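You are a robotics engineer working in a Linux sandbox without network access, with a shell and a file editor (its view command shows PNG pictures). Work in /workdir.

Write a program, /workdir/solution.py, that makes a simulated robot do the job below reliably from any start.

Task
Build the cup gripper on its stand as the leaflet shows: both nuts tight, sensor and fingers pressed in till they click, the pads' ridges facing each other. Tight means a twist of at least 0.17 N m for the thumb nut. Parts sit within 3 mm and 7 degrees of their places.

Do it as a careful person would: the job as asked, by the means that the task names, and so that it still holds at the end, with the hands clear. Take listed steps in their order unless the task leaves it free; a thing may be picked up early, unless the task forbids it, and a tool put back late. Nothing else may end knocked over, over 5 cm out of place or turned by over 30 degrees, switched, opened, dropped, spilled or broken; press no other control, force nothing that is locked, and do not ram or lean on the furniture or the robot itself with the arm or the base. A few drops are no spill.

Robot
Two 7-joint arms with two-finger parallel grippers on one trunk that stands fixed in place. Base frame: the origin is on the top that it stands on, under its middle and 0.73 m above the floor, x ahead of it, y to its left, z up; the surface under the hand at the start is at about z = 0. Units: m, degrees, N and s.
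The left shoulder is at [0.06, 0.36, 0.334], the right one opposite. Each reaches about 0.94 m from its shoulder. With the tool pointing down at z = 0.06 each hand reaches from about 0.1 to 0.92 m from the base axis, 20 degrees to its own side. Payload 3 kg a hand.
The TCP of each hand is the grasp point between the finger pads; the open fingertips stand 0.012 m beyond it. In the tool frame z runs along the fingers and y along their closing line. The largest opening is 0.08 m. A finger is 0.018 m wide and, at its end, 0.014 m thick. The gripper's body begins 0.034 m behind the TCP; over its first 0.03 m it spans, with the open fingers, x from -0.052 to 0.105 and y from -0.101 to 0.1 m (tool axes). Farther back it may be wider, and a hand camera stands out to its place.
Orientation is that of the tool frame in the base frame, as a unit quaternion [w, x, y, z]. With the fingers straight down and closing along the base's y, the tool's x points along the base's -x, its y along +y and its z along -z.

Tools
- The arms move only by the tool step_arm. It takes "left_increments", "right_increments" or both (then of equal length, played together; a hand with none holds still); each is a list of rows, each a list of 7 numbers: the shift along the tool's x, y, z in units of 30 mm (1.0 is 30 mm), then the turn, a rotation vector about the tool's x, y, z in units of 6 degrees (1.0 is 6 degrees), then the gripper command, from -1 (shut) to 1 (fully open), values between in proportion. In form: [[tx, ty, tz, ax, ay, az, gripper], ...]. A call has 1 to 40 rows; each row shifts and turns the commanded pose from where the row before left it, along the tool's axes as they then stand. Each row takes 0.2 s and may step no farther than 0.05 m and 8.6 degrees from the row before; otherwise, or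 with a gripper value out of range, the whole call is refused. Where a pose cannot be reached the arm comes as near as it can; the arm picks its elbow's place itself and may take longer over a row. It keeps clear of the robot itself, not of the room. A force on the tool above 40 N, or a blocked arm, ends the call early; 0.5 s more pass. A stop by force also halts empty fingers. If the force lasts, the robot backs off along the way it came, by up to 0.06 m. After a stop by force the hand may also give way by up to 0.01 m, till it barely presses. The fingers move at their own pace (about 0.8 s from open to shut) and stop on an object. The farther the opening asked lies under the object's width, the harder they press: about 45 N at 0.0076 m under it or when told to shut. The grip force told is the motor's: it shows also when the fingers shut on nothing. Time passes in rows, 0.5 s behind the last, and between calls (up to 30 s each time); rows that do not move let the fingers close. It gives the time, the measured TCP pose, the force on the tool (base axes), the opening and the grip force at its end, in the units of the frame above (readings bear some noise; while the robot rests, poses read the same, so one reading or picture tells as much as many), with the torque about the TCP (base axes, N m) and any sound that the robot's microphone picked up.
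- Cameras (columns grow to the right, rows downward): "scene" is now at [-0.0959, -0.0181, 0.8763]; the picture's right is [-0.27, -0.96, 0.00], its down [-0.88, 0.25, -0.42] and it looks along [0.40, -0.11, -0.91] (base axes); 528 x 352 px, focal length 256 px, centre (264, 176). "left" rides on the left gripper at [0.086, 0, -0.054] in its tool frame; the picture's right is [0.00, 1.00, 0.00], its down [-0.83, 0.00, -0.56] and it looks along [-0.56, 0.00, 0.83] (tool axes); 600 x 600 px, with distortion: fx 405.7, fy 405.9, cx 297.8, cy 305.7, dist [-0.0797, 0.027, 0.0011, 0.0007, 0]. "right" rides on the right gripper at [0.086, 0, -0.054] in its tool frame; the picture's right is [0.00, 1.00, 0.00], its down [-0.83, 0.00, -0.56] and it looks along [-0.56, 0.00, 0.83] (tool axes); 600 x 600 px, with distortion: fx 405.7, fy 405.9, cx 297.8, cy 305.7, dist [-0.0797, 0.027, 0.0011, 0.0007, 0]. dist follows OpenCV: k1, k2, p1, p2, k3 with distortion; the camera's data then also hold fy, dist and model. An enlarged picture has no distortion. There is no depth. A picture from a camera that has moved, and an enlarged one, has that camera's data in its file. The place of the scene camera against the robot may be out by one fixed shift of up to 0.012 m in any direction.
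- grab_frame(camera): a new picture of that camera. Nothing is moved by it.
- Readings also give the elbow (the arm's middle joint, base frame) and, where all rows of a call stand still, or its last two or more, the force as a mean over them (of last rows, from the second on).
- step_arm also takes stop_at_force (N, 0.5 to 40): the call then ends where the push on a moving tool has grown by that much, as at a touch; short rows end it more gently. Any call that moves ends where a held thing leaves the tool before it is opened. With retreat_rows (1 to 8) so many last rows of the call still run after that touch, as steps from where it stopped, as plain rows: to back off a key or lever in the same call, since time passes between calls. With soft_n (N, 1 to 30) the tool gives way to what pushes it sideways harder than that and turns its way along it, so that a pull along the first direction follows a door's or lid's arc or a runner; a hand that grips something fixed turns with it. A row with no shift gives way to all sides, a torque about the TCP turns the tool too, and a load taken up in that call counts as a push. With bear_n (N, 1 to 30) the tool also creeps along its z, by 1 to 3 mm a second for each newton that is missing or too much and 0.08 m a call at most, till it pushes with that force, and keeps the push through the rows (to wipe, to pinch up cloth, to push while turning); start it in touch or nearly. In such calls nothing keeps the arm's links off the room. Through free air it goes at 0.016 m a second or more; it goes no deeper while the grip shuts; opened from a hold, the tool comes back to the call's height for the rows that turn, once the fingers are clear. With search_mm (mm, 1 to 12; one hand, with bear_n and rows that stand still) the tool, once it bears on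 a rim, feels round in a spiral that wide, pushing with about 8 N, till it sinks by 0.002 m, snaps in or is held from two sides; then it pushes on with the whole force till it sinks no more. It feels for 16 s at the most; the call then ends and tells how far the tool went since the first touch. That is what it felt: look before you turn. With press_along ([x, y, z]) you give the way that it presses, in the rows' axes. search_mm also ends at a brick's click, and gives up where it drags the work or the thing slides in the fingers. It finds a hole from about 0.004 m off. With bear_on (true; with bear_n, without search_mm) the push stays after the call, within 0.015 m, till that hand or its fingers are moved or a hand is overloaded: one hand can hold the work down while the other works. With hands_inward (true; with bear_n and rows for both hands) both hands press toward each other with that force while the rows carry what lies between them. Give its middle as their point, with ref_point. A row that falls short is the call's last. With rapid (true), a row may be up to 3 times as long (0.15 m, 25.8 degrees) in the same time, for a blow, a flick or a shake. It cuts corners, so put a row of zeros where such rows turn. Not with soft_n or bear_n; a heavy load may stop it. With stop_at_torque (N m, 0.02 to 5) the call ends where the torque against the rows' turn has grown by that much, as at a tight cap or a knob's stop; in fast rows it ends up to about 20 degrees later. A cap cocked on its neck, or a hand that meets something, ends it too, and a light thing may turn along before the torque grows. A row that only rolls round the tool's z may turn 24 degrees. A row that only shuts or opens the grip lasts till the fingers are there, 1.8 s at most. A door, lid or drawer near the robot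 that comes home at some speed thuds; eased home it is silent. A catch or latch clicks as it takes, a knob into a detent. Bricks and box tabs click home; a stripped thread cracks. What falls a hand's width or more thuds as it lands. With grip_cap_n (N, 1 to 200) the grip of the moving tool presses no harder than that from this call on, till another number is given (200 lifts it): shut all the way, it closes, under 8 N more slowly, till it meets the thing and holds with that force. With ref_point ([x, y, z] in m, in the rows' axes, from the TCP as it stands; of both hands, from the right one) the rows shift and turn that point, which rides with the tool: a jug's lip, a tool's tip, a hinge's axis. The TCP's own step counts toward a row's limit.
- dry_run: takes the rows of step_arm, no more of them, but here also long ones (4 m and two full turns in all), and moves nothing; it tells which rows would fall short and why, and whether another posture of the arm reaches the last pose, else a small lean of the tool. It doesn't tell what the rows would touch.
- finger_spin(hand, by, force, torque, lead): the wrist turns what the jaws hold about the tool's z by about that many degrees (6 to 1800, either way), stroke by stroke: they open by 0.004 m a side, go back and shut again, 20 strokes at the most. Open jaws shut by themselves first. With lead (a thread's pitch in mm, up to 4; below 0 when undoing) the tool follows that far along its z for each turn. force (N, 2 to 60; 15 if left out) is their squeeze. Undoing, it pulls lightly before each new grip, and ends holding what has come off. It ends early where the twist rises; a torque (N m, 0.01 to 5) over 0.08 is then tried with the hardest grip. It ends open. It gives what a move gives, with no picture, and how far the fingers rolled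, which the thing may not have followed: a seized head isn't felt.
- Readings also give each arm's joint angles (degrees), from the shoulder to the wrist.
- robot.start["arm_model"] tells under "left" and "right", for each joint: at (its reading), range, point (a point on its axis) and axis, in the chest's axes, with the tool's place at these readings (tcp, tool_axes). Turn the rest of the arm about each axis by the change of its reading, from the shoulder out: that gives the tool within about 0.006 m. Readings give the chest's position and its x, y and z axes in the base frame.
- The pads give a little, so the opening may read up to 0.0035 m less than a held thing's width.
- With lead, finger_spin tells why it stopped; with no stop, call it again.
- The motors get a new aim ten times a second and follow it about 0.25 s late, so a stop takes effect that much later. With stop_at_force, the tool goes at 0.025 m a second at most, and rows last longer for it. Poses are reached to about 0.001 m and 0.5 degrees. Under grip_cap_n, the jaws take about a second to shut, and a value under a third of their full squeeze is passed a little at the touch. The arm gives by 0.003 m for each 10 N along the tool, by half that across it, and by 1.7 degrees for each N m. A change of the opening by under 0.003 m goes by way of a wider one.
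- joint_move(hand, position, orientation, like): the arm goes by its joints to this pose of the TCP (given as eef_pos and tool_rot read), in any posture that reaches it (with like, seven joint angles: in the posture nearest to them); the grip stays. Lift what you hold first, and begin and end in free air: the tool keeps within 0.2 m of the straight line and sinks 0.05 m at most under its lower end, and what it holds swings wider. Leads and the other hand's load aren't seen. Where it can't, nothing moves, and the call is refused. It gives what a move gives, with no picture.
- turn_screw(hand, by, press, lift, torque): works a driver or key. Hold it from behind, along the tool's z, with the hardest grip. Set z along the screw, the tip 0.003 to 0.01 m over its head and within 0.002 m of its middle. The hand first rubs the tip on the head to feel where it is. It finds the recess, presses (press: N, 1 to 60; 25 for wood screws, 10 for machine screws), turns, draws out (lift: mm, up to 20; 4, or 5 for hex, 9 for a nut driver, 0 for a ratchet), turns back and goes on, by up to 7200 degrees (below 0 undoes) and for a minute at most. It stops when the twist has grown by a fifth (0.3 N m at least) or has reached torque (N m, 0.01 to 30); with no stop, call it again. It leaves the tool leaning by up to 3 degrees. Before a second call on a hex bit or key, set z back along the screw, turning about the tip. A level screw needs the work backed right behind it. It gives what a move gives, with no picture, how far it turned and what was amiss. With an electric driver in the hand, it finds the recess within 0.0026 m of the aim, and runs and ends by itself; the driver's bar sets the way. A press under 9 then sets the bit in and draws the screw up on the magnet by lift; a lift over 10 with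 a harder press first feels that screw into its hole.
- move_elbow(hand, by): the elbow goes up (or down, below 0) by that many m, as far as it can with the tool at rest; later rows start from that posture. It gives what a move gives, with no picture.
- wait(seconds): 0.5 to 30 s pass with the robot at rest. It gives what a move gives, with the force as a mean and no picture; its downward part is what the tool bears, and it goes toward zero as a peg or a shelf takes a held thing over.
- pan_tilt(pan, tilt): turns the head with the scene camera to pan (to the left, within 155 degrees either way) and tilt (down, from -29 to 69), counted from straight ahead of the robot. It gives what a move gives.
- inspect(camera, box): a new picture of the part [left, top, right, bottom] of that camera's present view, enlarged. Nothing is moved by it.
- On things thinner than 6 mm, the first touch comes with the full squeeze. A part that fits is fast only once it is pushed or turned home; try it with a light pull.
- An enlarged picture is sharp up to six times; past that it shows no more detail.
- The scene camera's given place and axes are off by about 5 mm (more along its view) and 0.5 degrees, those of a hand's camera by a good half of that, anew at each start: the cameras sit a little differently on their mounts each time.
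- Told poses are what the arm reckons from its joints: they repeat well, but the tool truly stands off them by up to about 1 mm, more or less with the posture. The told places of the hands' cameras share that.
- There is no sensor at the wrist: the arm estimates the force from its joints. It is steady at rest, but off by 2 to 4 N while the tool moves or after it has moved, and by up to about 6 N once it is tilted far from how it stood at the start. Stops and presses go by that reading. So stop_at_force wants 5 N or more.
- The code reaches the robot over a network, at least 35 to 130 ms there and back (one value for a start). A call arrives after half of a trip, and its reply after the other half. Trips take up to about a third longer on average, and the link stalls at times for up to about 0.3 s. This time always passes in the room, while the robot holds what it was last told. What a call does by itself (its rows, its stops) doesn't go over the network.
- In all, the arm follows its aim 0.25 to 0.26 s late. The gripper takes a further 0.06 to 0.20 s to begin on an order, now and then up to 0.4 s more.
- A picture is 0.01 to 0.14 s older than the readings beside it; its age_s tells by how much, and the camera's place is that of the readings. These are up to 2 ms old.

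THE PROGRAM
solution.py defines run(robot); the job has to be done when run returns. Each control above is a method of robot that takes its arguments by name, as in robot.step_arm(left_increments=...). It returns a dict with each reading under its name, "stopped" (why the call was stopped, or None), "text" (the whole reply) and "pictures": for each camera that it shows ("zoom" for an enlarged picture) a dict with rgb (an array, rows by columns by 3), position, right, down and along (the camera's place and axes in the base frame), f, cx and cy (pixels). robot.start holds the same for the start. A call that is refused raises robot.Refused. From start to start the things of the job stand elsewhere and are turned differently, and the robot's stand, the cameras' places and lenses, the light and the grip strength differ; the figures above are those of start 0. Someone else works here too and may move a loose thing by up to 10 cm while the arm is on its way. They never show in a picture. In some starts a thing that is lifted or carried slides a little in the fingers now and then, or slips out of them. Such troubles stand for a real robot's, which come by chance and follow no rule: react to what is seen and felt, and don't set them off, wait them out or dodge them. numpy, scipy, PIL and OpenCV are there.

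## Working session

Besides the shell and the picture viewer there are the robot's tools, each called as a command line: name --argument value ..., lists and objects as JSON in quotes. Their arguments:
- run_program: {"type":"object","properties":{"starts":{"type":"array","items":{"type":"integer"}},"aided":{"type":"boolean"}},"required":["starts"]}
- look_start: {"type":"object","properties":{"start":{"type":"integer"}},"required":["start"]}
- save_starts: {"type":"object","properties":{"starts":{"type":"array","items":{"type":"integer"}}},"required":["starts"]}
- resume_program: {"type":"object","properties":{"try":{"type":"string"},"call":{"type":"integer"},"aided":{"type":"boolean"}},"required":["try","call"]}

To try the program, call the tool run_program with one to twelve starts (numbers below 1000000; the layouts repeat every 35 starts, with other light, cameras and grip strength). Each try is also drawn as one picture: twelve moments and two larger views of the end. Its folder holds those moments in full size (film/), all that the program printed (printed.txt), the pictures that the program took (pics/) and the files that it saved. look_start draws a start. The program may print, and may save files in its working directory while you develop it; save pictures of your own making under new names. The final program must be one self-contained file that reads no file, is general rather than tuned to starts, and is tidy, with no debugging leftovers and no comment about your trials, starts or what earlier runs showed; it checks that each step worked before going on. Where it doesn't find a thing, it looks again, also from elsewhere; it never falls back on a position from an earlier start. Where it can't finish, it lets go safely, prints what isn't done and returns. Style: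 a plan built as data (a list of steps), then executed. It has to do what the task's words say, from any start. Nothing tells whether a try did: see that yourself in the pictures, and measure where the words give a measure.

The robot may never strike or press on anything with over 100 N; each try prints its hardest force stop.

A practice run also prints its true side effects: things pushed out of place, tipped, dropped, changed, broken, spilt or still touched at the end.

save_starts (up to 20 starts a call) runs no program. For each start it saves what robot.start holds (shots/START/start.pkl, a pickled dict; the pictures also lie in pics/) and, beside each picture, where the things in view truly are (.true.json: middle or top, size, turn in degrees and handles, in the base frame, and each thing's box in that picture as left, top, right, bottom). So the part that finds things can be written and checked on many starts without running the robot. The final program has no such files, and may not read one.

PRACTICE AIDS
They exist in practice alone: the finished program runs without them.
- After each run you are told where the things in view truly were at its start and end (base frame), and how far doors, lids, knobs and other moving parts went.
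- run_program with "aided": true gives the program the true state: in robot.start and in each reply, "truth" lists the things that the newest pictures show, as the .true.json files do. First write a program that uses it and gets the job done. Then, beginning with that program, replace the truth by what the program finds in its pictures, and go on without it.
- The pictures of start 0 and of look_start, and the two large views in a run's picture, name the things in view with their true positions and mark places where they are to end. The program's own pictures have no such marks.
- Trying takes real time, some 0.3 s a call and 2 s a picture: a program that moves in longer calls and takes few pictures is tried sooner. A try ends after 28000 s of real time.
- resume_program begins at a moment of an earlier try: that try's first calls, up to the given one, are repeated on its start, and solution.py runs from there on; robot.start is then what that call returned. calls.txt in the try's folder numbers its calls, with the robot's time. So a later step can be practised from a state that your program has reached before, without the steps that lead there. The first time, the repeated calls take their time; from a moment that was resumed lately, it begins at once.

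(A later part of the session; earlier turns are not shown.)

```bash
cd /workdir && cat src/75*
```

```text
# ---------------------------------------------------------------- building

ATTEMPTS = 12
TIGHT = 0.17
STROKE = 55.0
RUN_DOWN = 14
NUT_OPENING = 28.0
STAND_DOUBT = (0.6, 0.6, 0.25, 0.08, 0.08, 0.2)
NUDGES = [(0, 0), (0.9, 0), (-0.9, 0), (0, 0.9), (0, -0.9)]


class Builder(Surveyor):
    """Takes parts from the table and fits them."""

    def __init__(self, robot, steps):
        super().__init__(robot, {step.kind: len(step.seats) for step in steps})
        self.steps = {step.kind: step for step in steps}
        self.failures, self.intent, self.nuts = [], None, []

    # ---- choosing

    def stage(self, load):
        """Where the load has to go next."""
        step = self.steps[load.kind]
        return step.via if load.tipped and step.via else step

    def options(self, parts, tilts, skews=(0,), but=(), more=()):
        found = [grasp for part in parts for grasp in
                 grasps(part, {arm: self.table.obstacles(arm, [part, *but], more) for arm in self.arms}, tilts, skews)]
        return [grasp for grasp in found
                if not any(arm is grasp.arm and near(tool, grasp.tool, 15, 10) for arm, tool in self.failures)]

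    def detour(self, grasp):
        """What it costs to get the hand there, and to give up the grasp that it has come for."""
        turn = norm(offset(grasp.arm.aim, grasp.tool)[3:])
        return 20 * (grasp.arm is not self.active) + 50 * (not self.is_intended(grasp)) + turn / 30

    def is_intended(self, grasp):
        return self.intent is not None and grasp.arm is self.intent.arm and near(grasp.tool, self.intent.tool, 12, 10)

    def direct_grasp(self, parts, tiers=TILTS):
        """The best grasp with which one of the parts can go straight to the stand; or None."""
        obstacles = {arm: self.table.obstacles(arm, parts if len(parts) == 1 else ()) for arm in self.arms}
        for tilts in tiers:
            rated = [(grasp.cost + fitting.cost + self.detour(grasp), grasp) for grasp in self.options(parts, tilts)
                     for fitting in [best_fitting(grasp.arm, grasp.load, self.stage(grasp.load), self.table, obstacles[grasp.arm])]
                     if fitting]
            if rated:
                return min(rated, key=lambda pair: pair[0])[1]
        return None

    def any_grasp(self, parts, but=()):
        for skews, tilts in itertools.product(SKEWS, TILTS):
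            found = self.options(parts, tilts, skews, but)
            if found:
                return min(found, key=lambda grasp: grasp.cost + self.detour(grasp))
        return None

    def clearing_grasp(self, part):
        """A grasp of a neighbour that is in the part's way; or None."""
        neighbours = sorted((thing for thing in self.table.loose
                             if thing is not part and thing.kind in GRIPS and gap(thing.pose, part.pose) < 170),
                            key=lambda thing: norm(thing.cloud - part.middle, axis=1).min())
        for group in [[thing] for thing in neighbours] + [neighbours[:i + 1] for i in range(1, len(neighbours))]:
            grasp = self.any_grasp([part], group) and self.any_grasp(group)
            if grasp:
                return grasp
        return None

    def candidates(self, kind):
        """The likeliest things of that kind. Looks for them again where none is known."""
        for lookouts, arm in itertools.product((LOOKOUTS, MORE_LOOKOUTS), self.arms):
            if not self.table.of_kind(kind):
                self.sweep(arm, lookouts)
        if not self.table.of_kind(kind):
            raise Setback(f"no {kind} is to be seen")
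        return self.table.of_kind(kind)[:self.table.expected[kind]]

    # ---- picking

    def pick(self, choose):
        """Takes a part with the grasp that `choose` gives, which is asked again after each look. Gives the arm."""
        self.intent = None
        grasp = choose()
        for _ in range(ATTEMPTS):
            if grasp is None:
                break
            arm, self.intent = grasp.arm, grasp
            trace("grasp", arm.name, listing([grasp.part]), describe(grasp.tool), grasp.skew, grasp.opening, round(grasp.cost))  # dev
            try:
                self.travel(arm, backed(grasp.tool, STAND_OFF), grasp.opening)
                self.look_round(arm)
                grasp = choose()
                if grasp and self.is_intended(grasp):
                    self.take(grasp)
                    return arm
            except Setback as setback:
                self.failures.append((arm, self.intent.tool))
                if not isinstance(setback, NoWay):
                    raise
                grasp = choose()
        raise Setback("no way to take the part was found")

    def take(self, grasp):
        arm, part, table = grasp.arm, grasp.part, self.table
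        period, in_hand = period_of(part.kind, part.pose), inv(part.pose) @ grasp.tool
        spread = on_its_face(part.pose, 4, 1, 6 if period else 0)
        others = [thing.solid for thing in table.loose
                  if thing is not part and thing.score > 0.35 and gap(thing.pose, part.pose) < 150]
        first = arm.look(part.corners, 12), table.screens(arm) + others
        seen = pin_down(first[0], part.kind, part.pose, first[1], 4, (-4, -2, 0, 2, 4) if period else (0,))
        show("first", first[0], [seen], first[1])  # dev
        if seen.score < LIKELY:
            table.loose.remove(part)
            raise Setback(f"the {part.kind} is not where it seemed")
        part.pose, arm.opening = fit([first], part.shape, seen.pose, spread), grasp.opening
        tool = part.pose @ in_hand
        if not (arm.move(backed(tool, 50)) and arm.move(backed(tool, 6), stop_at_force=12)
                and arm.move(tool, stride=2, stop_at_force=10)):
            raise Setback(f"the fingers met something on the way to the {part.kind}")
        second = arm.look(part.corners), table.screens(arm) + others
        pose = fit([first, second], part.shape, part.pose, spread)
        show("second", second[0], [Thing(part.kind, pose)], second[1])  # dev
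        if edge_score(second[0], part.shape, pose, second[1]) < 0.25:
            raise Setback(f"the {part.kind} is not between the fingers")
        arm.set_opening(0)
        table.loose.remove(part)
        view, screens = arm.look(part.corners, 8), table.screens(arm) + others
        yaws = np.arange(-4 - max(-grasp.skew, 0), 4.1 + max(grasp.skew, 0), 2) if period else (0,)
        guesses = search(view, part.shape, [turned(pose, part.shape, yaw) for yaw in yaws], FLAT, 2 + abs(grasp.skew) / 5, 0.5, screens)
        held = fit([(view, screens)], part.shape, guesses[0][1] if guesses else pose, on_its_face(pose, 2, 0.1, 3 if period else 0))
        show("held", view, [Thing(part.kind, held)], screens)  # dev
        arm.load = Load(part.kind, inv(arm.pose) @ held, edge_score(view, part.shape, held, screens), grasp.grip, is_tipped(held))
        arm.load.bias = inv(arm.load.pose) @ self.sight_load(arm, view, others)[0]
        trace("  took", round(seen.score, 2), "12", offset(part.pose, pose)[[0, 1, 2, 5]], "shut", offset(pose, held)[[0, 1, 5]], "w", round(arm.width, 1),  # dev
              "held", offset(inv(in_hand), arm.load.pose), "bias", offset(np.eye(4), arm.load.bias), round(arm.load.score, 2))  # dev
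        if not self.still_holds(arm):
            raise Setback(f"the fingers missed the {part.kind}")
        path = way_out(arm.aim, part.kind)
        if not (arm.move(path[0], stride=5) and arm.move(path[-1], stride=20)):
            raise Setback(f"the {part.kind} did not come up")

    @staticmethod
    def still_holds(arm):
        return arm.opening == 0 and arm.width > arm.load.grip.width - 5

    @staticmethod
    def sight_load(arm, view, screens=()):
        """The pose in the tool's frame at which the picture shows the load, and how well."""
        load, screens = arm.load, arm.screens()[:1] + list(screens)
        shape = Group([(load.shape, load.pose @ load.bias)])
        pose = fit([(view, screens)], shape, arm.pose, (1, 0.4, 1, 0.7, 2, 0.7), (1, 0.7, 0.5, 0.35, 0.35))
        if edge_score(view, shape, pose, screens) < 0.85 * load.score:
            poses = [arm.pose @ twist((0, 0, 0, 0, pitch, 0)) for pitch in np.arange(-30, 30.1, 2.5)]
            guesses = [fit([(view, screens)], shape, guess, (3, 0.4, 3, 0.7, 5, 0.7))
                       for _, guess in search(view, shape, poses, arm.pose[:3, ::2].T[:2], 9, 0.75, screens)]
            pose = max([pose] + guesses, key=lambda guess: edge_score(view, shape, guess, screens))
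        return inv(arm.pose) @ pose @ load.pose @ load.bias, edge_score(view, shape, pose, screens)

    def check_load(self, arm, view=None):
        """Looks whether the part is still in the jaws, and where it has slid to."""
        load = arm.load
        if not self.still_holds(arm):
            raise Setback(f"the {load.kind} slipped out")
        view = view or arm.look(load.seen_from(arm.pose).corners, 10)
        seen, score = self.sight_load(arm, view)
        trace("  load", offset(np.eye(4), seen @ inv(load.bias) @ inv(load.pose)), round(score, 2))  # dev
        if score > 0.5 * load.score:
            load.pose = seen @ inv(load.bias)
        show("load", view, [load.seen_from(arm.pose)], arm.screens()[:1])  # dev

    # ---- putting down

    def free_place(self, arm, handy):
        """A pose on the table at which the arm can leave its load: if `handy`, one from which it can go to the stand."""
        load, table = arm.load, self.table
        obstacles = table.obstacles(arm)
        space = cKDTree(obstacles.points[:, :2]).query(PLACES)[0] - load.shape.radius
        outlying = np.maximum(abs(PLACES[:, 1]) - 240, 0)
        costs = norm(PLACES - arm.aim[:2, 3], axis=1) - 5 * np.minimum(space, 70) + 1.5 * outlying
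        rest = resting(load.shape, arm.aim @ load.pose)
        for i in np.argsort(costs):
            if space[i] < 15 - load.shape.radius / 3 or norm(PLACES[i] - table.stand[:2, 3]) < 200:
                continue
            for yaw in sorted(range(-150, 181, 30), key=abs):
                part = Thing(load.kind, level(*PLACES[i], 0, yaw) @ rest, 1.0)
                tool = part.pose @ inv(load.pose)
                if (strain(arm, obstacles, tool, backed(tool, STAND_OFF + 10)) < 30
                        and obstacles.room(part.solid) >= PLENTY
                        and all(obstacles.hand_room(backed(tool, way), load.grip.width + 14) > 5 for way in (0, 35, 70))
                        and (not handy or self.direct_grasp([part], [(45 * load.tipped,)]))):
                    return part
        return None

    def put_down(self, arm):
        """Leaves the load at a free place on the table."""
        self.check_load(arm)
        for _ in range(3):
            part = self.free_place(arm, True) or self.free_place(arm, False)
            if part is None:
                break
            trace("  put", listing([part]))  # dev
            self.travel(arm, way_out(part.pose @ inv(arm.load.pose), None)[-1])
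            self.look_round(arm)
            self.check_load(arm)
            tool = part.pose @ inv(arm.load.pose)
            if self.table.obstacles(arm).hand_room(tool, arm.load.grip.width + 10, arm.load) > 1:
                if arm.move(*way_out(tool, None)[:0:-1], stride=20) and arm.move(lifted(tool, 6), stop_at_force=12):
                    arm.move(lifted(tool, -0.5), stride=1, stop_at_force=6)
                if abs(arm.pose[2, 3] - tool[2, 3]) < 3:
                    self.let_go(arm, 10)
                    self.table.loose.append(part)
                    return
        raise Setback(f"no place was found for the {arm.load.kind}")

    @staticmethod
    def let_go(arm, slack=RELEASE):
        arm.set_opening(arm.load.grip.width + slack)
        arm.load = None
        arm.move(backed(arm.aim, 15), stride=4)
        arm.move(backed(arm.aim, 50), stride=20)

    # ---- fitting

    def aim_at(self, arm, step, seat):
        """Brings the load over the seat. Gives the seat's pose as the camera shows it from there."""
        table = self.table
        above = lifted(table.stand @ seat, step.entry + 30) @ inv(arm.load.pose)
        asides = [frame(way * table.stand[:3, 1]) @ above for way in (-step.aside, step.aside, 0)]
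        self.travel(arm, min(asides, key=lambda pose: strain(arm, table.obstacles(arm), pose) + 99 * (pose is asides[2])))
        self.check_load(arm)
        whole = Group([thing.solid for thing in table.built])
        views = [(arm.look(apply(table.stand, whole.corners)), arm.screens())]
        table.stand = fit(views, whole, arm.stand, STAND_DOUBT)
        show("aside", views[0][0], table.assembly, views[0][1])  # dev
        hover = lifted(table.stand @ seat, step.entry + 5) @ inv(arm.load.pose)
        if not (arm.move(lifted(hover, 25), lifted(hover, 10)) and arm.move(hover, stride=4, stop_at_force=12)):
            raise Setback(f"the {step.kind} met something above its seat")
        corners = np.vstack([apply(table.stand @ seat, arm.load.shape.corners), arm.load.seen_from(arm.pose).corners])
        view = arm.look(corners, 12)
        self.check_load(arm, view)
        views.append((view, arm.screens()))
        table.stand = fit(views, whole, arm.stand, STAND_DOUBT)
        base = min((thing for thing in table.built if thing.kind == step.onto), key=lambda thing: gap(thing.pose, seat))
        others = [thing.seen_from(table.stand).solid for thing in table.built if thing is not base]
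        pose = fit([(view, screens + others) for view, screens in views], base.shape, table.stand @ base.pose,
                   (0.7, 0.7, 0, 0, 0, 0.7), (0.7, 0.5, 0.35, 0.35))
        trace("  aim stand", describe(table.stand, 2), "base", offset(table.stand @ base.pose, pose)[[0, 1, 5]])  # dev
        show("hover", view, [Thing(base.kind, pose)], views[1][1] + others)  # dev
        return pose @ inv(base.seat) @ seat

    def lower(self, arm, step, seat, drop):
        """Lowers the load into the seat, till it is `drop` above it. Tells whether it got there."""
        tool = seat @ inv(arm.load.pose)
        if not arm.settle(lifted(tool, step.entry + 2)):
            return False
        aim, arm.clicked = lifted(arm.aim, -step.entry - 2), False
        if arm.move(lifted(aim, max(step.entry - 5, drop + 0.3)), stride=1.5, stop_at_force=14):
            trace("  entered", arm.pose[:3, 3] - tool[:3, 3], arm.force)  # dev
            if step.entry - 5 > drop:
                arm.move(lifted(aim, drop + 0.3), stride=4 if step.entry > 25 else 1.5, stop_at_force=14)
        trace("  lowered", arm.pose[:3, 3] - tool[:3, 3], arm.force)  # dev
        if arm.pose[2, 3] - tool[2, 3] > max(step.entry - 3, drop + step.snap + 1.8):
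            arm.bear_down(10, search_mm=3)
            trace("  searched", arm.pose[:3, 3] - tool[:3, 3], arm.force)  # dev
        return arm.pose[2, 3] - tool[2, 3] < drop + step.snap + 1.8

    def fit_load(self, arm, step):
        """Fits the load and lets go of it. Gives its seat, or None where it cannot be fitted as it is held."""
        for nudge in NUDGES:
            fitting = best_fitting(arm, arm.load, step, self.table, self.table.obstacles(arm))
            if fitting is None:
                return None
            trace("  fitting", describe(fitting.seat), fitting.drop, round(fitting.cost))  # dev
            seat = frame((*self.table.stand[:2, :2] @ nudge, 0)) @ self.aim_at(arm, step, fitting.seat)
            if self.lower(arm, step, seat, fitting.drop):
                checkpoint(self, "lowered", locals())  # dev
                if step.fasten:
                    step.fasten(self, arm, seat)
                self.let_go(arm)
                return fitting.seat
            fail_fast("not lowered")  # dev
            arm.move(lifted(seat, step.entry + 15) @ inv(arm.load.pose), stride=5)
        return None

    # ---- fastening

    def stroke(self, arm, centre, readings=1):
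        """Grips the nut anew and turns it clockwise. Gives the twists that were read on the way."""
        done = (arm.set_opening(NUT_OPENING) and arm.roll(centre, -STROKE) and arm.set_opening(0)
                and arm.width > NUT_OPENING - 9)
        twists = []
        for angle in np.linspace(-STROKE, STROKE, readings + 1)[1:]:
            if not (done and arm.roll(lifted(centre, -1), angle)):
                raise Setback("the nut could not be turned")
            twists.append(arm.torque[2])
        return twists

    def tighten(self, arm, centre):
        """Turns the nut till the fingers slip on it. The twist reads so unsteadily that only a mean of many counts."""
        strokes = []
        for _ in range(12):
            strokes.append(self.stroke(arm, centre, 10))
            trace("  twist", np.round(np.mean(strokes[-1]), 2), np.array(strokes[-1]))  # dev
            if len(strokes) > 1 and min(np.mean(strokes[-2:]), np.mean(strokes[-2]) + 0.05) > TIGHT:
                arm.set_opening(NUT_OPENING)
                arm.roll(centre, 0)
                return
        raise Setback("the nut does not get tight")

    def screw_down(self, arm, seat):
        centre = GRIPS["nut"][0].tool(Thing("nut", seat), yaw_of(inv(seat) @ arm.aim @ POINTING_DOWN), 0)
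        self.nuts.append((arm, centre))
        arm.roll(arm.aim, STROKE)
        for _ in range(RUN_DOWN):
            self.stroke(arm, centre)
        self.tighten(arm, centre)

    def retighten(self):
        """The second nut presses the stack down a little, so the first one is tried again."""
        arm, centre = self.nuts[0]
        self.travel(arm, backed(centre, 45), NUT_OPENING + 4)
        if not (arm.move(backed(centre, 20), stride=10) and arm.move(centre, stride=4, stop_at_force=12)):
            raise Setback("the fingers met something on the way to the nut")
        self.tighten(arm, centre)
        arm.move(backed(centre, 15), stride=4)
        arm.move(backed(centre, 50), stride=20)

    @staticmethod
    def press_home(_, arm, seat):
        arm.bear_down(8)

    @staticmethod
    def click_home(_, arm, seat):
        for force in (10, 18, 28):
            if not arm.clicked:
                arm.bear_down(force)
        if not arm.clicked:
            raise Setback(f"the {arm.load.kind} did not click")

    def verify(self, arm, step, seat):
        """Looks whether the part sits in its seat, and if so counts it as built."""
        table, shape = self.table, SHAPES[step.kind]
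        whole = Group([thing.solid for thing in table.built])
        view = arm.look(apply(table.stand @ seat, shape.corners), 35)
        stand = fit([(view, arm.screens() + [(shape, table.stand @ seat)])], whole, table.stand, (0.7, 0.7, 0.4, 0.1, 0.1, 0.3))
        screens = arm.screens() + [thing.seen_from(stand).solid for thing in table.built]
        pose = fit([(view, screens)], shape, stand @ seat, (1, 1, 1, 0.5, 0.5, 2 if LOOKS[step.kind].period > 90 else 0))
        miss, score = offset(stand @ seat, pose), edge_score(view, shape, pose, screens)
        trace("  seat", miss, round(score, 2), "stand", offset(table.stand, stand))  # dev
        show("seat", view, [Thing(step.kind, pose)], screens)  # dev
        if score < 0.25 or norm(miss[:3]) > 2.5:
            raise Setback(f"the {step.kind} does not show in its seat")
        table.built.append(Built(step.kind, seat @ level(miss[0], miss[1], 0, miss[5]), seat=seat))
        table.expected[step.kind] -= 1

    # ---- the steps of the plan

    def recover(self):
        """Brings the working hand into free air, after a setback."""
        arm = self.active
        if arm and arm.load and not self.still_holds(arm):
            arm.load = None
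        if arm and arm.aim[2, 3] < 200:
            arm.move(backed(arm.aim, 40), stride=10, stop_at_force=20)

    def advance(self, step):
        """Fetches a part of the step and fits it; or else moves it, or what is in its way, to a better place."""
        def choose():
            parts = self.candidates(step.kind)
            return (self.direct_grasp(parts) or self.any_grasp(parts)
                    or next(filter(None, map(self.clearing_grasp, parts)), None))

        arm = self.active if self.active and self.active.load else self.pick(choose)
        stage = self.stage(arm.load)
        seat = self.fit_load(arm, stage) if stage.kind == step.kind else None
        if seat is None:
            self.put_down(arm)
        elif stage is step:
            self.verify(arm, step, seat)
        else:
            self.table.loose.append(Thing(step.kind, self.table.stand @ seat, 1.0))

    def attempt(self, name, action):
        """Tells whether the action went without a setback."""
        try:
            action()
        except Setback as setback:
            print(f"{name}: {setback}")
            fail_fast(setback)  # dev
            self.recover()
            return False
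        return True

    def add_parts(self, step):
        for _ in range(ATTEMPTS):
            if self.table.open_seats(step):
                checkpoint(self, step.kind)  # dev
                self.attempt(step.name, lambda: self.advance(step))
        if self.table.open_seats(step):
            raise Setback("it did not work after many attempts")

    def will_be_shut_in(self, part):
        """Whether the part gets harder to take once the parts before it are on the stand."""
        earlier = list(itertools.takewhile(lambda kind: kind != part.kind, self.steps))
        more = [Thing(kind, self.table.stand @ seat) for kind in earlier for seat in self.table.open_seats(self.steps[kind])]
        gone = [thing for thing in self.table.loose if thing.kind in earlier]
        for skews, tilts in itertools.product(SKEWS, TILTS):
            if self.options([part], tilts, skews, gone):
                return not self.options([part], tilts, skews, gone, more)
        return False

    def make_room(self):
        """Moves parts that lie close to the stand away while they can still be reached."""
        table = self.table

        def choose():
            close = [thing for thing in table.loose if thing.kind in GRIPS and thing.kind != "finger"
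                     and gap(thing.pose, table.stand) < 190 and self.will_be_shut_in(thing)]
            return self.any_grasp(close)

        for _ in range(ATTEMPTS):
            if not (self.active and self.active.load or choose()):
                return
            checkpoint(self, "room")  # dev
            self.attempt("making room", lambda: self.put_down(
                self.active if self.active and self.active.load else self.pick(choose)))

    def withdraw(self):
        """Leaves what is still held on the table, and takes the hand away."""
        self.recover()
        if self.active and self.active.load:
            self.attempt("letting go", lambda: self.put_down(self.active))
        self.attempt("withdrawing", self.park)
```

```bash
cd /workdir && cat devhook.py build.sh ed.py t_plan.py off.py gt.py x.py; cat src/kin0.py
```

```text
# ---- dev hooks
import pickle,os,sys,time,traceback
np.set_printoptions(precision=2,suppress=True,linewidth=220)
DEV=dict(n=0,calls=0,fast=False,resume=None,t=0,after=None,keep=False,step=0,seen=set())
LOG=open('log.txt','w'); TRUTH=open('truth.txt','w')
def trace(*a): print('%4d'%DEV['t'],*a,file=LOG,flush=True)
def listing(T): return ' '.join('%s(%d,%d,%d|%.2f)'%(t.kind,*t.pose[:2,3],yaw_of(t.pose),t.score) for t in T)
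def describe(P,n=0):
    if P[2,2]<0: return '[%d %d %d yaw %d tilt %d]'%(*P[:3,3],np.degrees(np.arctan2(-P[0,1],P[1,1])),np.degrees(np.arcsin(P[2,0])))
    return str(np.round([*P[:3,3],yaw_of(P)],n))
def sound(arm): return [l for l in arm.text.split('\n') if 'sound' in l.lower() or 'hear' in l.lower()]
def show(tag,view,things,screens=()):
    im=(255*(view.rgb[:,:,::-1]/255.)**.7).astype('u1').copy()
    for k,t in enumerate(things):
        px=view.outline(t.shape,t.pose,list(screens)+[o.solid for o in things if o is not t and len(things)<20 and tag=='aside'])[1]
        for u,v in px: cv2.circle(im,(int(round(u*16)),int(round(v*16))),12,(255,0,255),-1,cv2.LINE_AA,4)
        if tag=='round' and len(px): cv2.putText(im,'%s %.2f'%(t.kind,t.score),tuple(int(c) for c in px.mean(0)),0,.45,(0,255,255),1,cv2.LINE_AA)
    DEV['n']+=1; name='o%03d_%s_%s'%(DEV['n'],tag,things[0].kind if tag not in('round','aside') else '')
    cv2.imwrite(name+'.jpg',im); trace('   #',name)
    if tag!='round' or DEV['keep']: pickle.dump((dict(jpg=cv2.imencode('.png' if DEV['keep'] else '.jpg',view.rgb,[1,95])[1],f=view.f,cx=view.centre[0]+.5,cy=view.centre[1]+.5),view.pose,[(t.kind,t.pose) for t in things],[(next((k for k in SHAPES if SHAPES[k] is b),None) or ('trunk' if b in TRUNK.values() else float(2*b.solids[0].outline[:,1].max())),p) for b,p in screens]),open(name+'.pkl','wb'))
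class Counted:
    def __init__(s,robot): s.r=robot; s.start=robot.start; s.Refused=robot.Refused
    def __getattr__(s,name):
        def f(**k):
            DEV['calls']+=1; r=getattr(s.r,name)(**k); DEV['t']=r.get('time',DEV['t'])
            for t in r.get('truth') or []:
                key=(t['name'],*np.round(np.array(t['centre'])/.004),round(t['tilt']/10))
                if key not in DEV['seen']: DEV['seen'].add(key); print('%4d'%DEV['t'],t['name'],np.round(np.array(t['centre'])*1000,1),t['yaw'],t['tilt'],file=TRUTH,flush=True)
            extra={k:v for k,v in r.items() if not k.startswith(('left','right','chest','head','every row','stopped')) and 'times;' not in k and k not in('stopped','text','time','pictures','truth')}
            if extra: trace('   EXTRA',name,extra)
            elif name!='dry_run' and any(w in r.get('text','') for w in ('click','thud','crack')): trace('   TEXT',r['text'][:150],r['text'][-150:])
            return r
        return f
def flat(x):
    if isinstance(x,Thing): return ('T',type(x).__name__,{k:flat(v) for k,v in vars(x).items()})
    if isinstance(x,Grip): return ('G',vars(x))
    return [flat(y) for y in x] if isinstance(x,list) else x
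def unflat(x):
    if isinstance(x,tuple) and x[0]=='T': return globals()[x[1]](**{k:unflat(v) for k,v in x[2].items()})
    if isinstance(x,tuple) and x[0]=='G': return Grip(**x[1])
    return [unflat(y) for y in x] if isinstance(x,list) else x
def checkpoint(b,tag,loc=None):
    for a in b.arms: a.call('wait',seconds=.5) if a is b.active and tag=='lowered' else None
    trace('== checkpoint',tag,'call',DEV['calls'])
    pickle.dump(dict(table={k:flat(v) for k,v in vars(b.table).items()},arms=[{k:flat(v) for k,v in vars(a).items() if k not in('robot','chain','reply')} for a in b.arms],
      active=b.active and b.active.name,step=DEV['step'],nuts=[(a.name,c) for a,c in b.nuts],model=DEV['start'],seat=loc and loc.get('seat'),fseat=loc and loc['fitting'].seat),open('state%d.pkl'%DEV['calls'],'wb'))
    if DEV.get('until')==tag or DEV.get('until')==(tag,loc and loc['step'].kind): raise SystemExit
def fail_fast(e):
    trace('SETBACK',e)
    if DEV['fast']: raise SystemExit
def restore(robot):
    run_,call=DEV['resume']; S=pickle.load(open('/workdir/runs/%s/state%d.pkl'%(run_,call),'rb'))
    robot.start=DEV['start']=S['model']; b=Builder(robot,[s for s in PLAN if isinstance(s,Step)]); DEV['calls']=call
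    vars(b.table).update({k:unflat(v) for k,v in S['table'].items()})
    for a,d in zip(b.arms,S['arms']): vars(a).update({k:unflat(v) for k,v in d.items()})
    arm={a.name:a for a in b.arms}
    b.active=arm.get(S['active']); b.S=S; b.nuts=[(arm[n],c) for n,c in S.get('nuts',[])]
    if 'step' in S: DEV['step']=S['step']
    else:
        for t in b.table.built[1:]: b.table.expected[t.kind]-=1
        DEV['step']=next(i for i,s in enumerate(PLAN) if isinstance(s,Step) and b.table.open_seats(s))
    for a in b.arms: a.stand=a.stand if a.stand is not None else level(359.8,-149.4,0,90)
    return b
def resumed(robot):
    if not DEV['resume']: return None
    b=restore(robot)
    if DEV['after']: DEV['after'](b)
    return b
real_run=run
def run(robot):
    robot=Counted(robot)
    if robot.start['time']<1: DEV['resume']=None
    if DEV['resume']: robot.start=pickle.load(open('/workdir/runs/%s/state%d.pkl'%DEV['resume'],'rb'))['model']
    DEV['start']={k:v for k,v in robot.start.items() if k!='truth'}
    try: real_run(robot)
    except SystemExit: pass
    except Exception: trace('CRASH',traceback.format_exc()); print('crash',traceback.format_exc()[-600:])
    finally: trace('end',DEV['calls'])
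#!/bin/bash
# build.sh            : final solution.py (lines ending in "# dev" dropped)
# build.sh lib.py     : same, for import
# build.sh dev [file] : solution.py with dev lines, devhook.py and an optional extra file
python3 - "$@" <<'PY'
import sys,glob
a=sys.argv[1:]; dev=a[:1]==['dev']
t='\n\n'.join(open(f).read().rstrip('\n')+'\n' for f in sorted(glob.glob('/workdir/src/[0-9][0-9]_*.py')))
if dev: t+='\n'+''.join(open('/workdir/'+f).read() for f in ['devhook.py']+a[1:])
else: t=''.join(l for l in t.splitlines(True) if not l.rstrip().endswith('# dev'))
open('/workdir/'+(a[0] if a and not dev else 'solution.py'),'w').write(t)
PY
def sub(f,a,b,n=1):
    import glob
    f=glob.glob('/workdir/src/'+f+'*')[0] if f[:2].isdigit() else f
    t=open(f).read(); assert a in t,(f,a); open(f,'w').write(t.replace(a,b) if n==0 else t.replace(a,b,n))
# offline walk through the plan on the true layouts: python3 t_plan.py 0 1 2 ...
import sys; from off import *
LAY=pickle.load(open('v/layouts.pkl','rb')); ST=pickle.load(open('v/stands.pkl','rb'))
LAY[0].append(('pad',73,-479,0,-19,0))
for k,v in (pickle.load(open('v/more.pkl','rb')) if os.path.exists('v/more.pkl') else {}).items(): LAY[k]+=v
LEAF=frame(axes=np.roll(np.eye(3),1,axis=0))
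def thing(t):
    if t[5]>45:
        P=level(t[1],t[2],0,t[4])@LYING['sensor'][0]@level(z=-15.5); f=np.array([o[1:3] for o in cur if o[0]=='finger']).mean(0)
        P=min([level(t[1],t[2],0,np.degrees(np.arctan2(t[2]-f[1],t[1]-f[0])))@LYING['sensor'][0]@level(z=-15.5)],key=id); return Thing(t[0],P,.8)
    return Thing(t[0],level(t[1],t[2],t[3],t[4])@(LEAF if t[0]=='leaflet' else np.eye(4)),.8)
class Sim(Builder):
    def go(s,arm,goal,opening=None):
        if s.active not in (None,arm): s.go(s.active,s.active.parking) if False else s.jumpto(s.active,s.active.parking)
        path=next(routes(arm,goal,s.table.obstacles(arm),max(arm.width,opening or 0)),None)
        if path is None: raise Setback('no way '+describe(goal))
        s.active=arm; s.jumpto(arm,goal)
    def jumpto(s,arm,p): arm.aim=arm.pose=p; arm.joints=arm.chain.solve(p)
    def pick(s,choose):
        s.intent=None; g=choose()
        if g is None: raise Setback('no grasp')
        try: s.go(g.arm,backed(g.tool,STAND_OFF),g.opening)
        except Setback: s.failures.append((g.arm,g.tool)); raise
        tilt=np.degrees(np.arccos(-g.tool[2,2])); s.last='%s(%d,%d)%s t%d s%d'%(g.part.kind,*g.part.pose[:2,3],g.arm.name[0],round(tilt),g.skew)
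        if tilt>30: out.append(s.last)
        g.arm.load=g.load; g.arm.opening=0; g.arm.width=g.grip.width; s.table.loose.remove(g.part); s.jumpto(g.arm,way_out(g.tool,g.part.kind)[-1]); return g.arm
    def put_down(s,arm):
        p=s.free_place(arm,True); h=p is not None; p=p or s.free_place(arm,False)
        if p is None: raise Setback('no place')
        out.append('PUT %s%s'%(s.last,'' if h else ' unhandy')); s.go(arm,way_out(p.pose@inv(arm.load.pose),None)[-1]); arm.load=None; s.table.loose.append(p)
    def fit_load(s,arm,step):
        f=best_fitting(arm,arm.load,step,s.table,s.table.obstacles(arm))
        if f is None: return None
        above=lifted(s.table.stand@f.seat,step.entry+30)@inv(arm.load.pose); s.go(arm,above); arm.load=None
        if step.entry==0: out.append('perched')
        return f.seat
    def verify(s,arm,step,seat): s.table.built.append(Built(step.kind,seat,seat=seat)); s.table.expected[step.kind]-=1
    def recover(s): pass
    def attempt(s,name,action):
        try: action()
        except Setback as e:
            out.append('!%s: %s'%(name,e))
            if 'no grasp' in str(e) or 'no place' in str(e): raise
    def candidates(s,kind): return s.table.of_kind(kind)
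def checkpoint(*a): pass
rb=types.SimpleNamespace(start=pickle.load(open('shots/0/start.pkl','rb')))
for n in map(int,sys.argv[1:]):
    cur=LAY[n]; out=[]; t0=time.time(); b=Sim(rb,[s for s in PLAN if isinstance(s,Step)]); T=b.table; T.stand=upright(ST[n])
    TH=[thing(t) for t in cur]; T.leaflet=next((t for t in TH if t.kind=='leaflet'),Thing('leaflet',level(680,T.stand[1,3],0,-90)@LEAF)); T.loose=[t for t in TH if t.kind!='leaflet']
    if not T.of_kind('holder'): f=T.of_kind('finger'); T.loose.append(Thing('holder',level(*(f[0].pose[:2,3]+f[1].pose[:2,3])/2,0,yaw_of(f[0].pose))))
    for a in b.arms: b.jumpto(a,a.parking)
    for step in PLAN[1:]:
        if isinstance(step,Step):
            while len(T.of_kind(step.kind))<len(T.open_seats(step)): b.verify(None,step,T.open_seats(step)[0])
        try: b.make_room() if 'room' in step.name else isinstance(step,Step) and b.add_parts(step)
        except Setback as e:
            out.append('FAIL '+step.name+' '+listing(T.of_kind(step.kind) if isinstance(step,Step) else []))
            for a in b.arms: a.load=None
            if isinstance(step,Step):
                T.loose=[t for t in T.loose if t.kind!=step.kind]
                for seat in T.open_seats(step): b.verify(None,step,seat)
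    print(n,'%ds'%(time.time()-t0),' | '.join(out),flush=True)
# offline access to a checkpoint: b=state(run,call)
import os,types,pickle
os.chdir('/tmp'); src=open('/workdir/lib.py').read()+open('/workdir/devhook.py').read(); exec(src); os.chdir('/workdir')
def state(run_,call):
    DEV['resume']=(run_,call); return restore(types.SimpleNamespace(start=None,Refused=ValueError))
def shot(path):
    p,pose,things,sc=pickle.load(open(path,'rb')); p['rgb']=cv2.imdecode(p['jpg'],1)
    return View(p,pose),[Thing(k,P) for k,P in things],[(SHAPES[k] if k in SHAPES else TRUNK['left'] if k=='trunk' else jaws(round(-k)),P) for k,P in sc]
# ground truth of the 35 layouts as (kind, x, y, z, yaw, tilt)
import pickle,glob,json,numpy as np
NAMES={'adapter disc':'disc','light ring':'ring','motor block':'motor','rail housing':'rail','cover plate':'cover','toothed slide':'slide','end stop':'stop','cup pad':'pad','thumb nut':'nut','gripper finger':'finger','cup sensor':'sensor','pinion':'pinion','parts holder':'holder','leaflet':'leaflet','notebook':'notebook'}
def conv(t):
    k=NAMES[t['name']]; x,y,z=1000*np.array(t['centre']); yaw=t['yaw']; c,s=np.cos(np.radians(yaw)),np.sin(np.radians(yaw))
    if k=='slide': x,y,yaw=x+34*c,y+34*s,yaw+180
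    if k=='pad': x,y,yaw=x+3.3*c,y+3.3*s,yaw+180
    return (k,x,y,1000*t['foot_top_z'][0],yaw,t['tilt'])
def survey(s): return pickle.load(open(glob.glob('/workdir/runs/0[01][089]_start%d/survey.pkl'%s)[0],'rb'))
def layout(s):
    T=list(survey(s)[1])
    for f in glob.glob('/workdir/shots/%d/pics/*.true.json'%s): T+=json.load(open(f))['things']
    out=[]
    for t in map(conv,T):
        if not any(o[0]==t[0] and np.hypot(o[1]-t[1],o[2]-t[2])<8 for o in out): out.append(t)
    return out
if __name__=='__main__':
    L={s:layout(s) for s in range(35)}; pickle.dump(L,open('v/layouts.pkl','wb'))
    for t in L[0]: print(t[0],np.round(t[1:]))
    print([(s,len(L[s])) for s in L if len(L[s])!=20])
def exp(b):
    arm=b.active; seat=b.S['seat']
    centre=GRIPS["nut"][0].tool(Thing("nut",seat),yaw_of(inv(seat)@arm.aim@POINTING_DOWN),0)
    def nut():
        r=arm.robot.inspect(camera=arm.name,box=[200,200,400,400])
        return [(np.round(np.array(t['centre'])*1000,1).tolist(),t['yaw'],{k:v for k,v in t.items() if k not in('centre','yaw','name','box','size','tilt','foot_top_z')}) for t in r['truth'] if t['name']=='thumb nut' and t['centre'][2]>.1]
    def sweep_(tag,grip,n=10,sense=1):
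        arm.set_opening(NUT_OPENING); arm.roll(centre,-sense*STROKE)
        if grip: arm.set_opening(0)
        T=[];E=[];F=[]
        for a in np.linspace(-STROKE,STROKE,n+1)[1:]*sense:
            arm.roll(lifted(centre,-1),a); T.append(arm.torque[2]); E.append(offset(arm.aim,arm.pose)[5]); F.append(arm.force)
        trace(tag,'T %.2f'%np.mean(T),np.array(T),'lag %.2f'%np.mean(E),'F',np.mean(F,0),'grip',arm.reply[arm.name+'_gripper_force'],round(arm.width,1),nut())
    trace(arm.text); trace(nut())
    arm.roll(arm.aim,STROKE)
    for i in range(2): sweep_('run',1)
    sweep_('open',0); sweep_('open',0); sweep_('openback',0,10,-1)
    for i in range(10): sweep_('run',1,1)
    for i in range(6): sweep_('run',1)
    sweep_('open',0)
    arm.set_opening(NUT_OPENING); arm.roll(centre,0)
    for tq in (.2,.3):
        arm.call('finger_spin',hand=arm.name,by=90,force=60,torque=tq,lead=1); trace(arm.text[:500],arm.reply.get('stopped'),nut()); arm.aim=arm.pose
    arm.set_opening(NUT_OPENING); arm.move(centre)
    sweep_('undo',1,22,-1)
    raise SystemExit
DEV.update(fast=True,resume=('026_start5',582),after=exp)
import numpy as np, cv2, time, pickle
from scipy.spatial.transform import Rotation as Rot
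def q2R(q): return Rot.from_quat([q[1],q[2],q[3],q[0]]).as_matrix()
def R2q(R):
    q=Rot.from_matrix(R).as_quat(); return [float(q[3]),float(q[0]),float(q[1]),float(q[2])]
def Rz(a): return Rot.from_euler('z',a,degrees=True).as_matrix()
def Ry(a): return Rot.from_euler('y',a,degrees=True).as_matrix()
def down(yaw,tilt=0): return Rz(yaw)@np.diag([-1.,1,-1])@Ry(tilt)
class Kin:
    def __init__(s,m):
        s.at=np.array(m['at']); s.rng=np.array(m['range']); s.pt=np.array(m['point'])+[0,0,.334]; s.ax=np.array(m['axis'])
        s.ax/=np.linalg.norm(s.ax,axis=1)[:,None]
        s.tcp=np.array(m['tcp'])+[0,0,.334]; s.R0=np.array(m['tool_axes']).T
    def fk(s,q):
        R=np.eye(3); t=np.zeros(3); P=[];A=[]
        for i in range(7):
            P.append(R@s.pt[i]+t); A.append(R@s.ax[i])
            r=cv2.Rodrigues(s.ax[i]*np.radians(q[i]-s.at[i]))[0]
            t=t+R@(s.pt[i]-r@s.pt[i]); R=R@r
        return R@s.tcp+t,R@s.R0,np.array(P),np.array(A)
    def ik(s,p,R,q0):
        q=np.array(q0,float); lo,hi=s.rng[:,0]+4,s.rng[:,1]-4
        for it in range(80):
            tp,tR,P,A=s.fk(q)
            e=np.r_[p-tp,0.3*cv2.Rodrigues(R@tR.T)[0].ravel()]
            J=np.r_[np.cross(A,tp-P).T,0.3*A.T]
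            Ji=J.T@np.linalg.inv(J@J.T+1e-4*np.eye(6))
            g=np.zeros(7); g[2]=-0.3*np.radians(q[2]) if it<50 else 0
            dq=np.degrees(Ji@e+(np.eye(7)-Ji@J)@g)
            q=np.clip(q+dq*min(1,15/(abs(dq).max()+1e-9)),lo,hi)
        return q,np.linalg.norm(e)
CAM=np.array([.086,0,-.054]); ALONG=np.array([-.5622,0,.827])
def view(robot,K,hand,target,dist,yaw,tilt,half):
    R=down(yaw,tilt); p=np.array(target)-R@(CAM+dist*ALONG)
    base=np.array([.06,.36 if hand=='left' else -.36])
    a=np.degrees(np.arctan2(*(p[:2]-base)[::-1])); sg=-1 if hand=='left' else 1
    q,e=K[hand].ik(p,R,[sg*a,0,0,120,0,60,0])
    print(hand,np.round(p,3),np.round(q),round(e,4))
    try: r=robot.joint_move(hand=hand,position=p.tolist(),orientation=R2q(R),like=q.tolist())
    except robot.Refused as ex:
        print('refused',ex); return
    print('   ',r[hand+'_joint angles'],r['stopped'])
    robot.wait(seconds=0.5)
    return robot.inspect(camera=hand,box=[298-half,306-half,298+half,306+half])
```

```bash
cd /workdir && grep -v '  #' runs/027_start5/log.txt | cut -c1-420 | tail -32; grep -h 'took' runs/026_*/log.txt | awk '{print $3}' | sort -n | head -20 | tr '\n' ' '
```

```text
1286    EXTRA finger_spin {'fingers rolled': 16.0, 'strokes': 2}
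1286 time: 1286.9
left_eef_pos: [0.36, 0.1301, 0.1257]
left_tool_rot: [0.001, 0.804, 0.595, -0.001]
left_contact_force: [-0.4, 2.5, 0.8]
left_mean force: [-0.58, 2.38, 0.46]
left_ft_torque: [-0.23, -0.15, 0.02]
left_width: 0.0353
left_gripper_force: 0.0
left_joint angles: [21.3, -3.4, 16.7, 160.3, 2.7, 23.0, -71.5]
left_elbow: [0.1072, 0.316, 0.6541]
right_eef_pos: [0.2628, -0.7234, 0.3798]
right_tool_rot: [0.002, 0.501, 0.866, 0.001]
right_contact_force: [-0.9, 0.1, -0.3]
right_mean force: [-0.92, - the twist at the wrist rose to the torque asked for [([360.0, 130.0, 116.0], 145.0, {})]
1299    EXTRA finger_spin {'fingers rolled': 1.0, 'strokes': 2}
1299 time: 1299.4
left_eef_pos: [0.36, 0.1301, 0.1256]
left_tool_rot: [0.001, 0.817, 0.577, -0.001]
left_contact_force: [-1.1, 2.8, -0.8]
left_mean force: [-1.08, 2.8, -1.03]
left_ft_torque: [-0.37, -0.19, -0.02]
left_width: 0.0346
left_gripper_force: 0.1
left_joint angles: [21.5, -3.4, 16.5, 160.3, 2.8, 22.9, -74.0]
left_elbow: [0.1072, 0.316, 0.6541]
right_eef_pos: [0.2628, -0.7234, 0.3798]
right_tool_rot: [0.002, 0.501, 0.866, 0.001]
right_contact_force: [-1.5, -0.4, -0.6]
right_mean force: [-1.69 the twist at the wrist rose to the torque asked for [([360.0, 130.0, 116.0], 145.0, {})]
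1326 undo T -0.10 [-0.26 -0.37 -0.34 -0.3  -0.13 -0.18 -0.17 -0.13 -0.12  0.03  0.02 -0.01 -0.07 -0.16 -0.01  0.08  0.07  0.04 -0.02 -0.04 -0.06 -0.04] lag 0.25 F [-1.18  3.43  2.69] grip 33.6 21.3 [([360.0, 130.0, 117.0], -109.0, {})]
1326 end 832
0.45 0.65 0.66 0.75 0.76 0.76 0.76 0.78 0.8 0.8 0.81 0.81 0.83 0.84 0.85 0.86 0.88 0.88 0.9 0.91 
```

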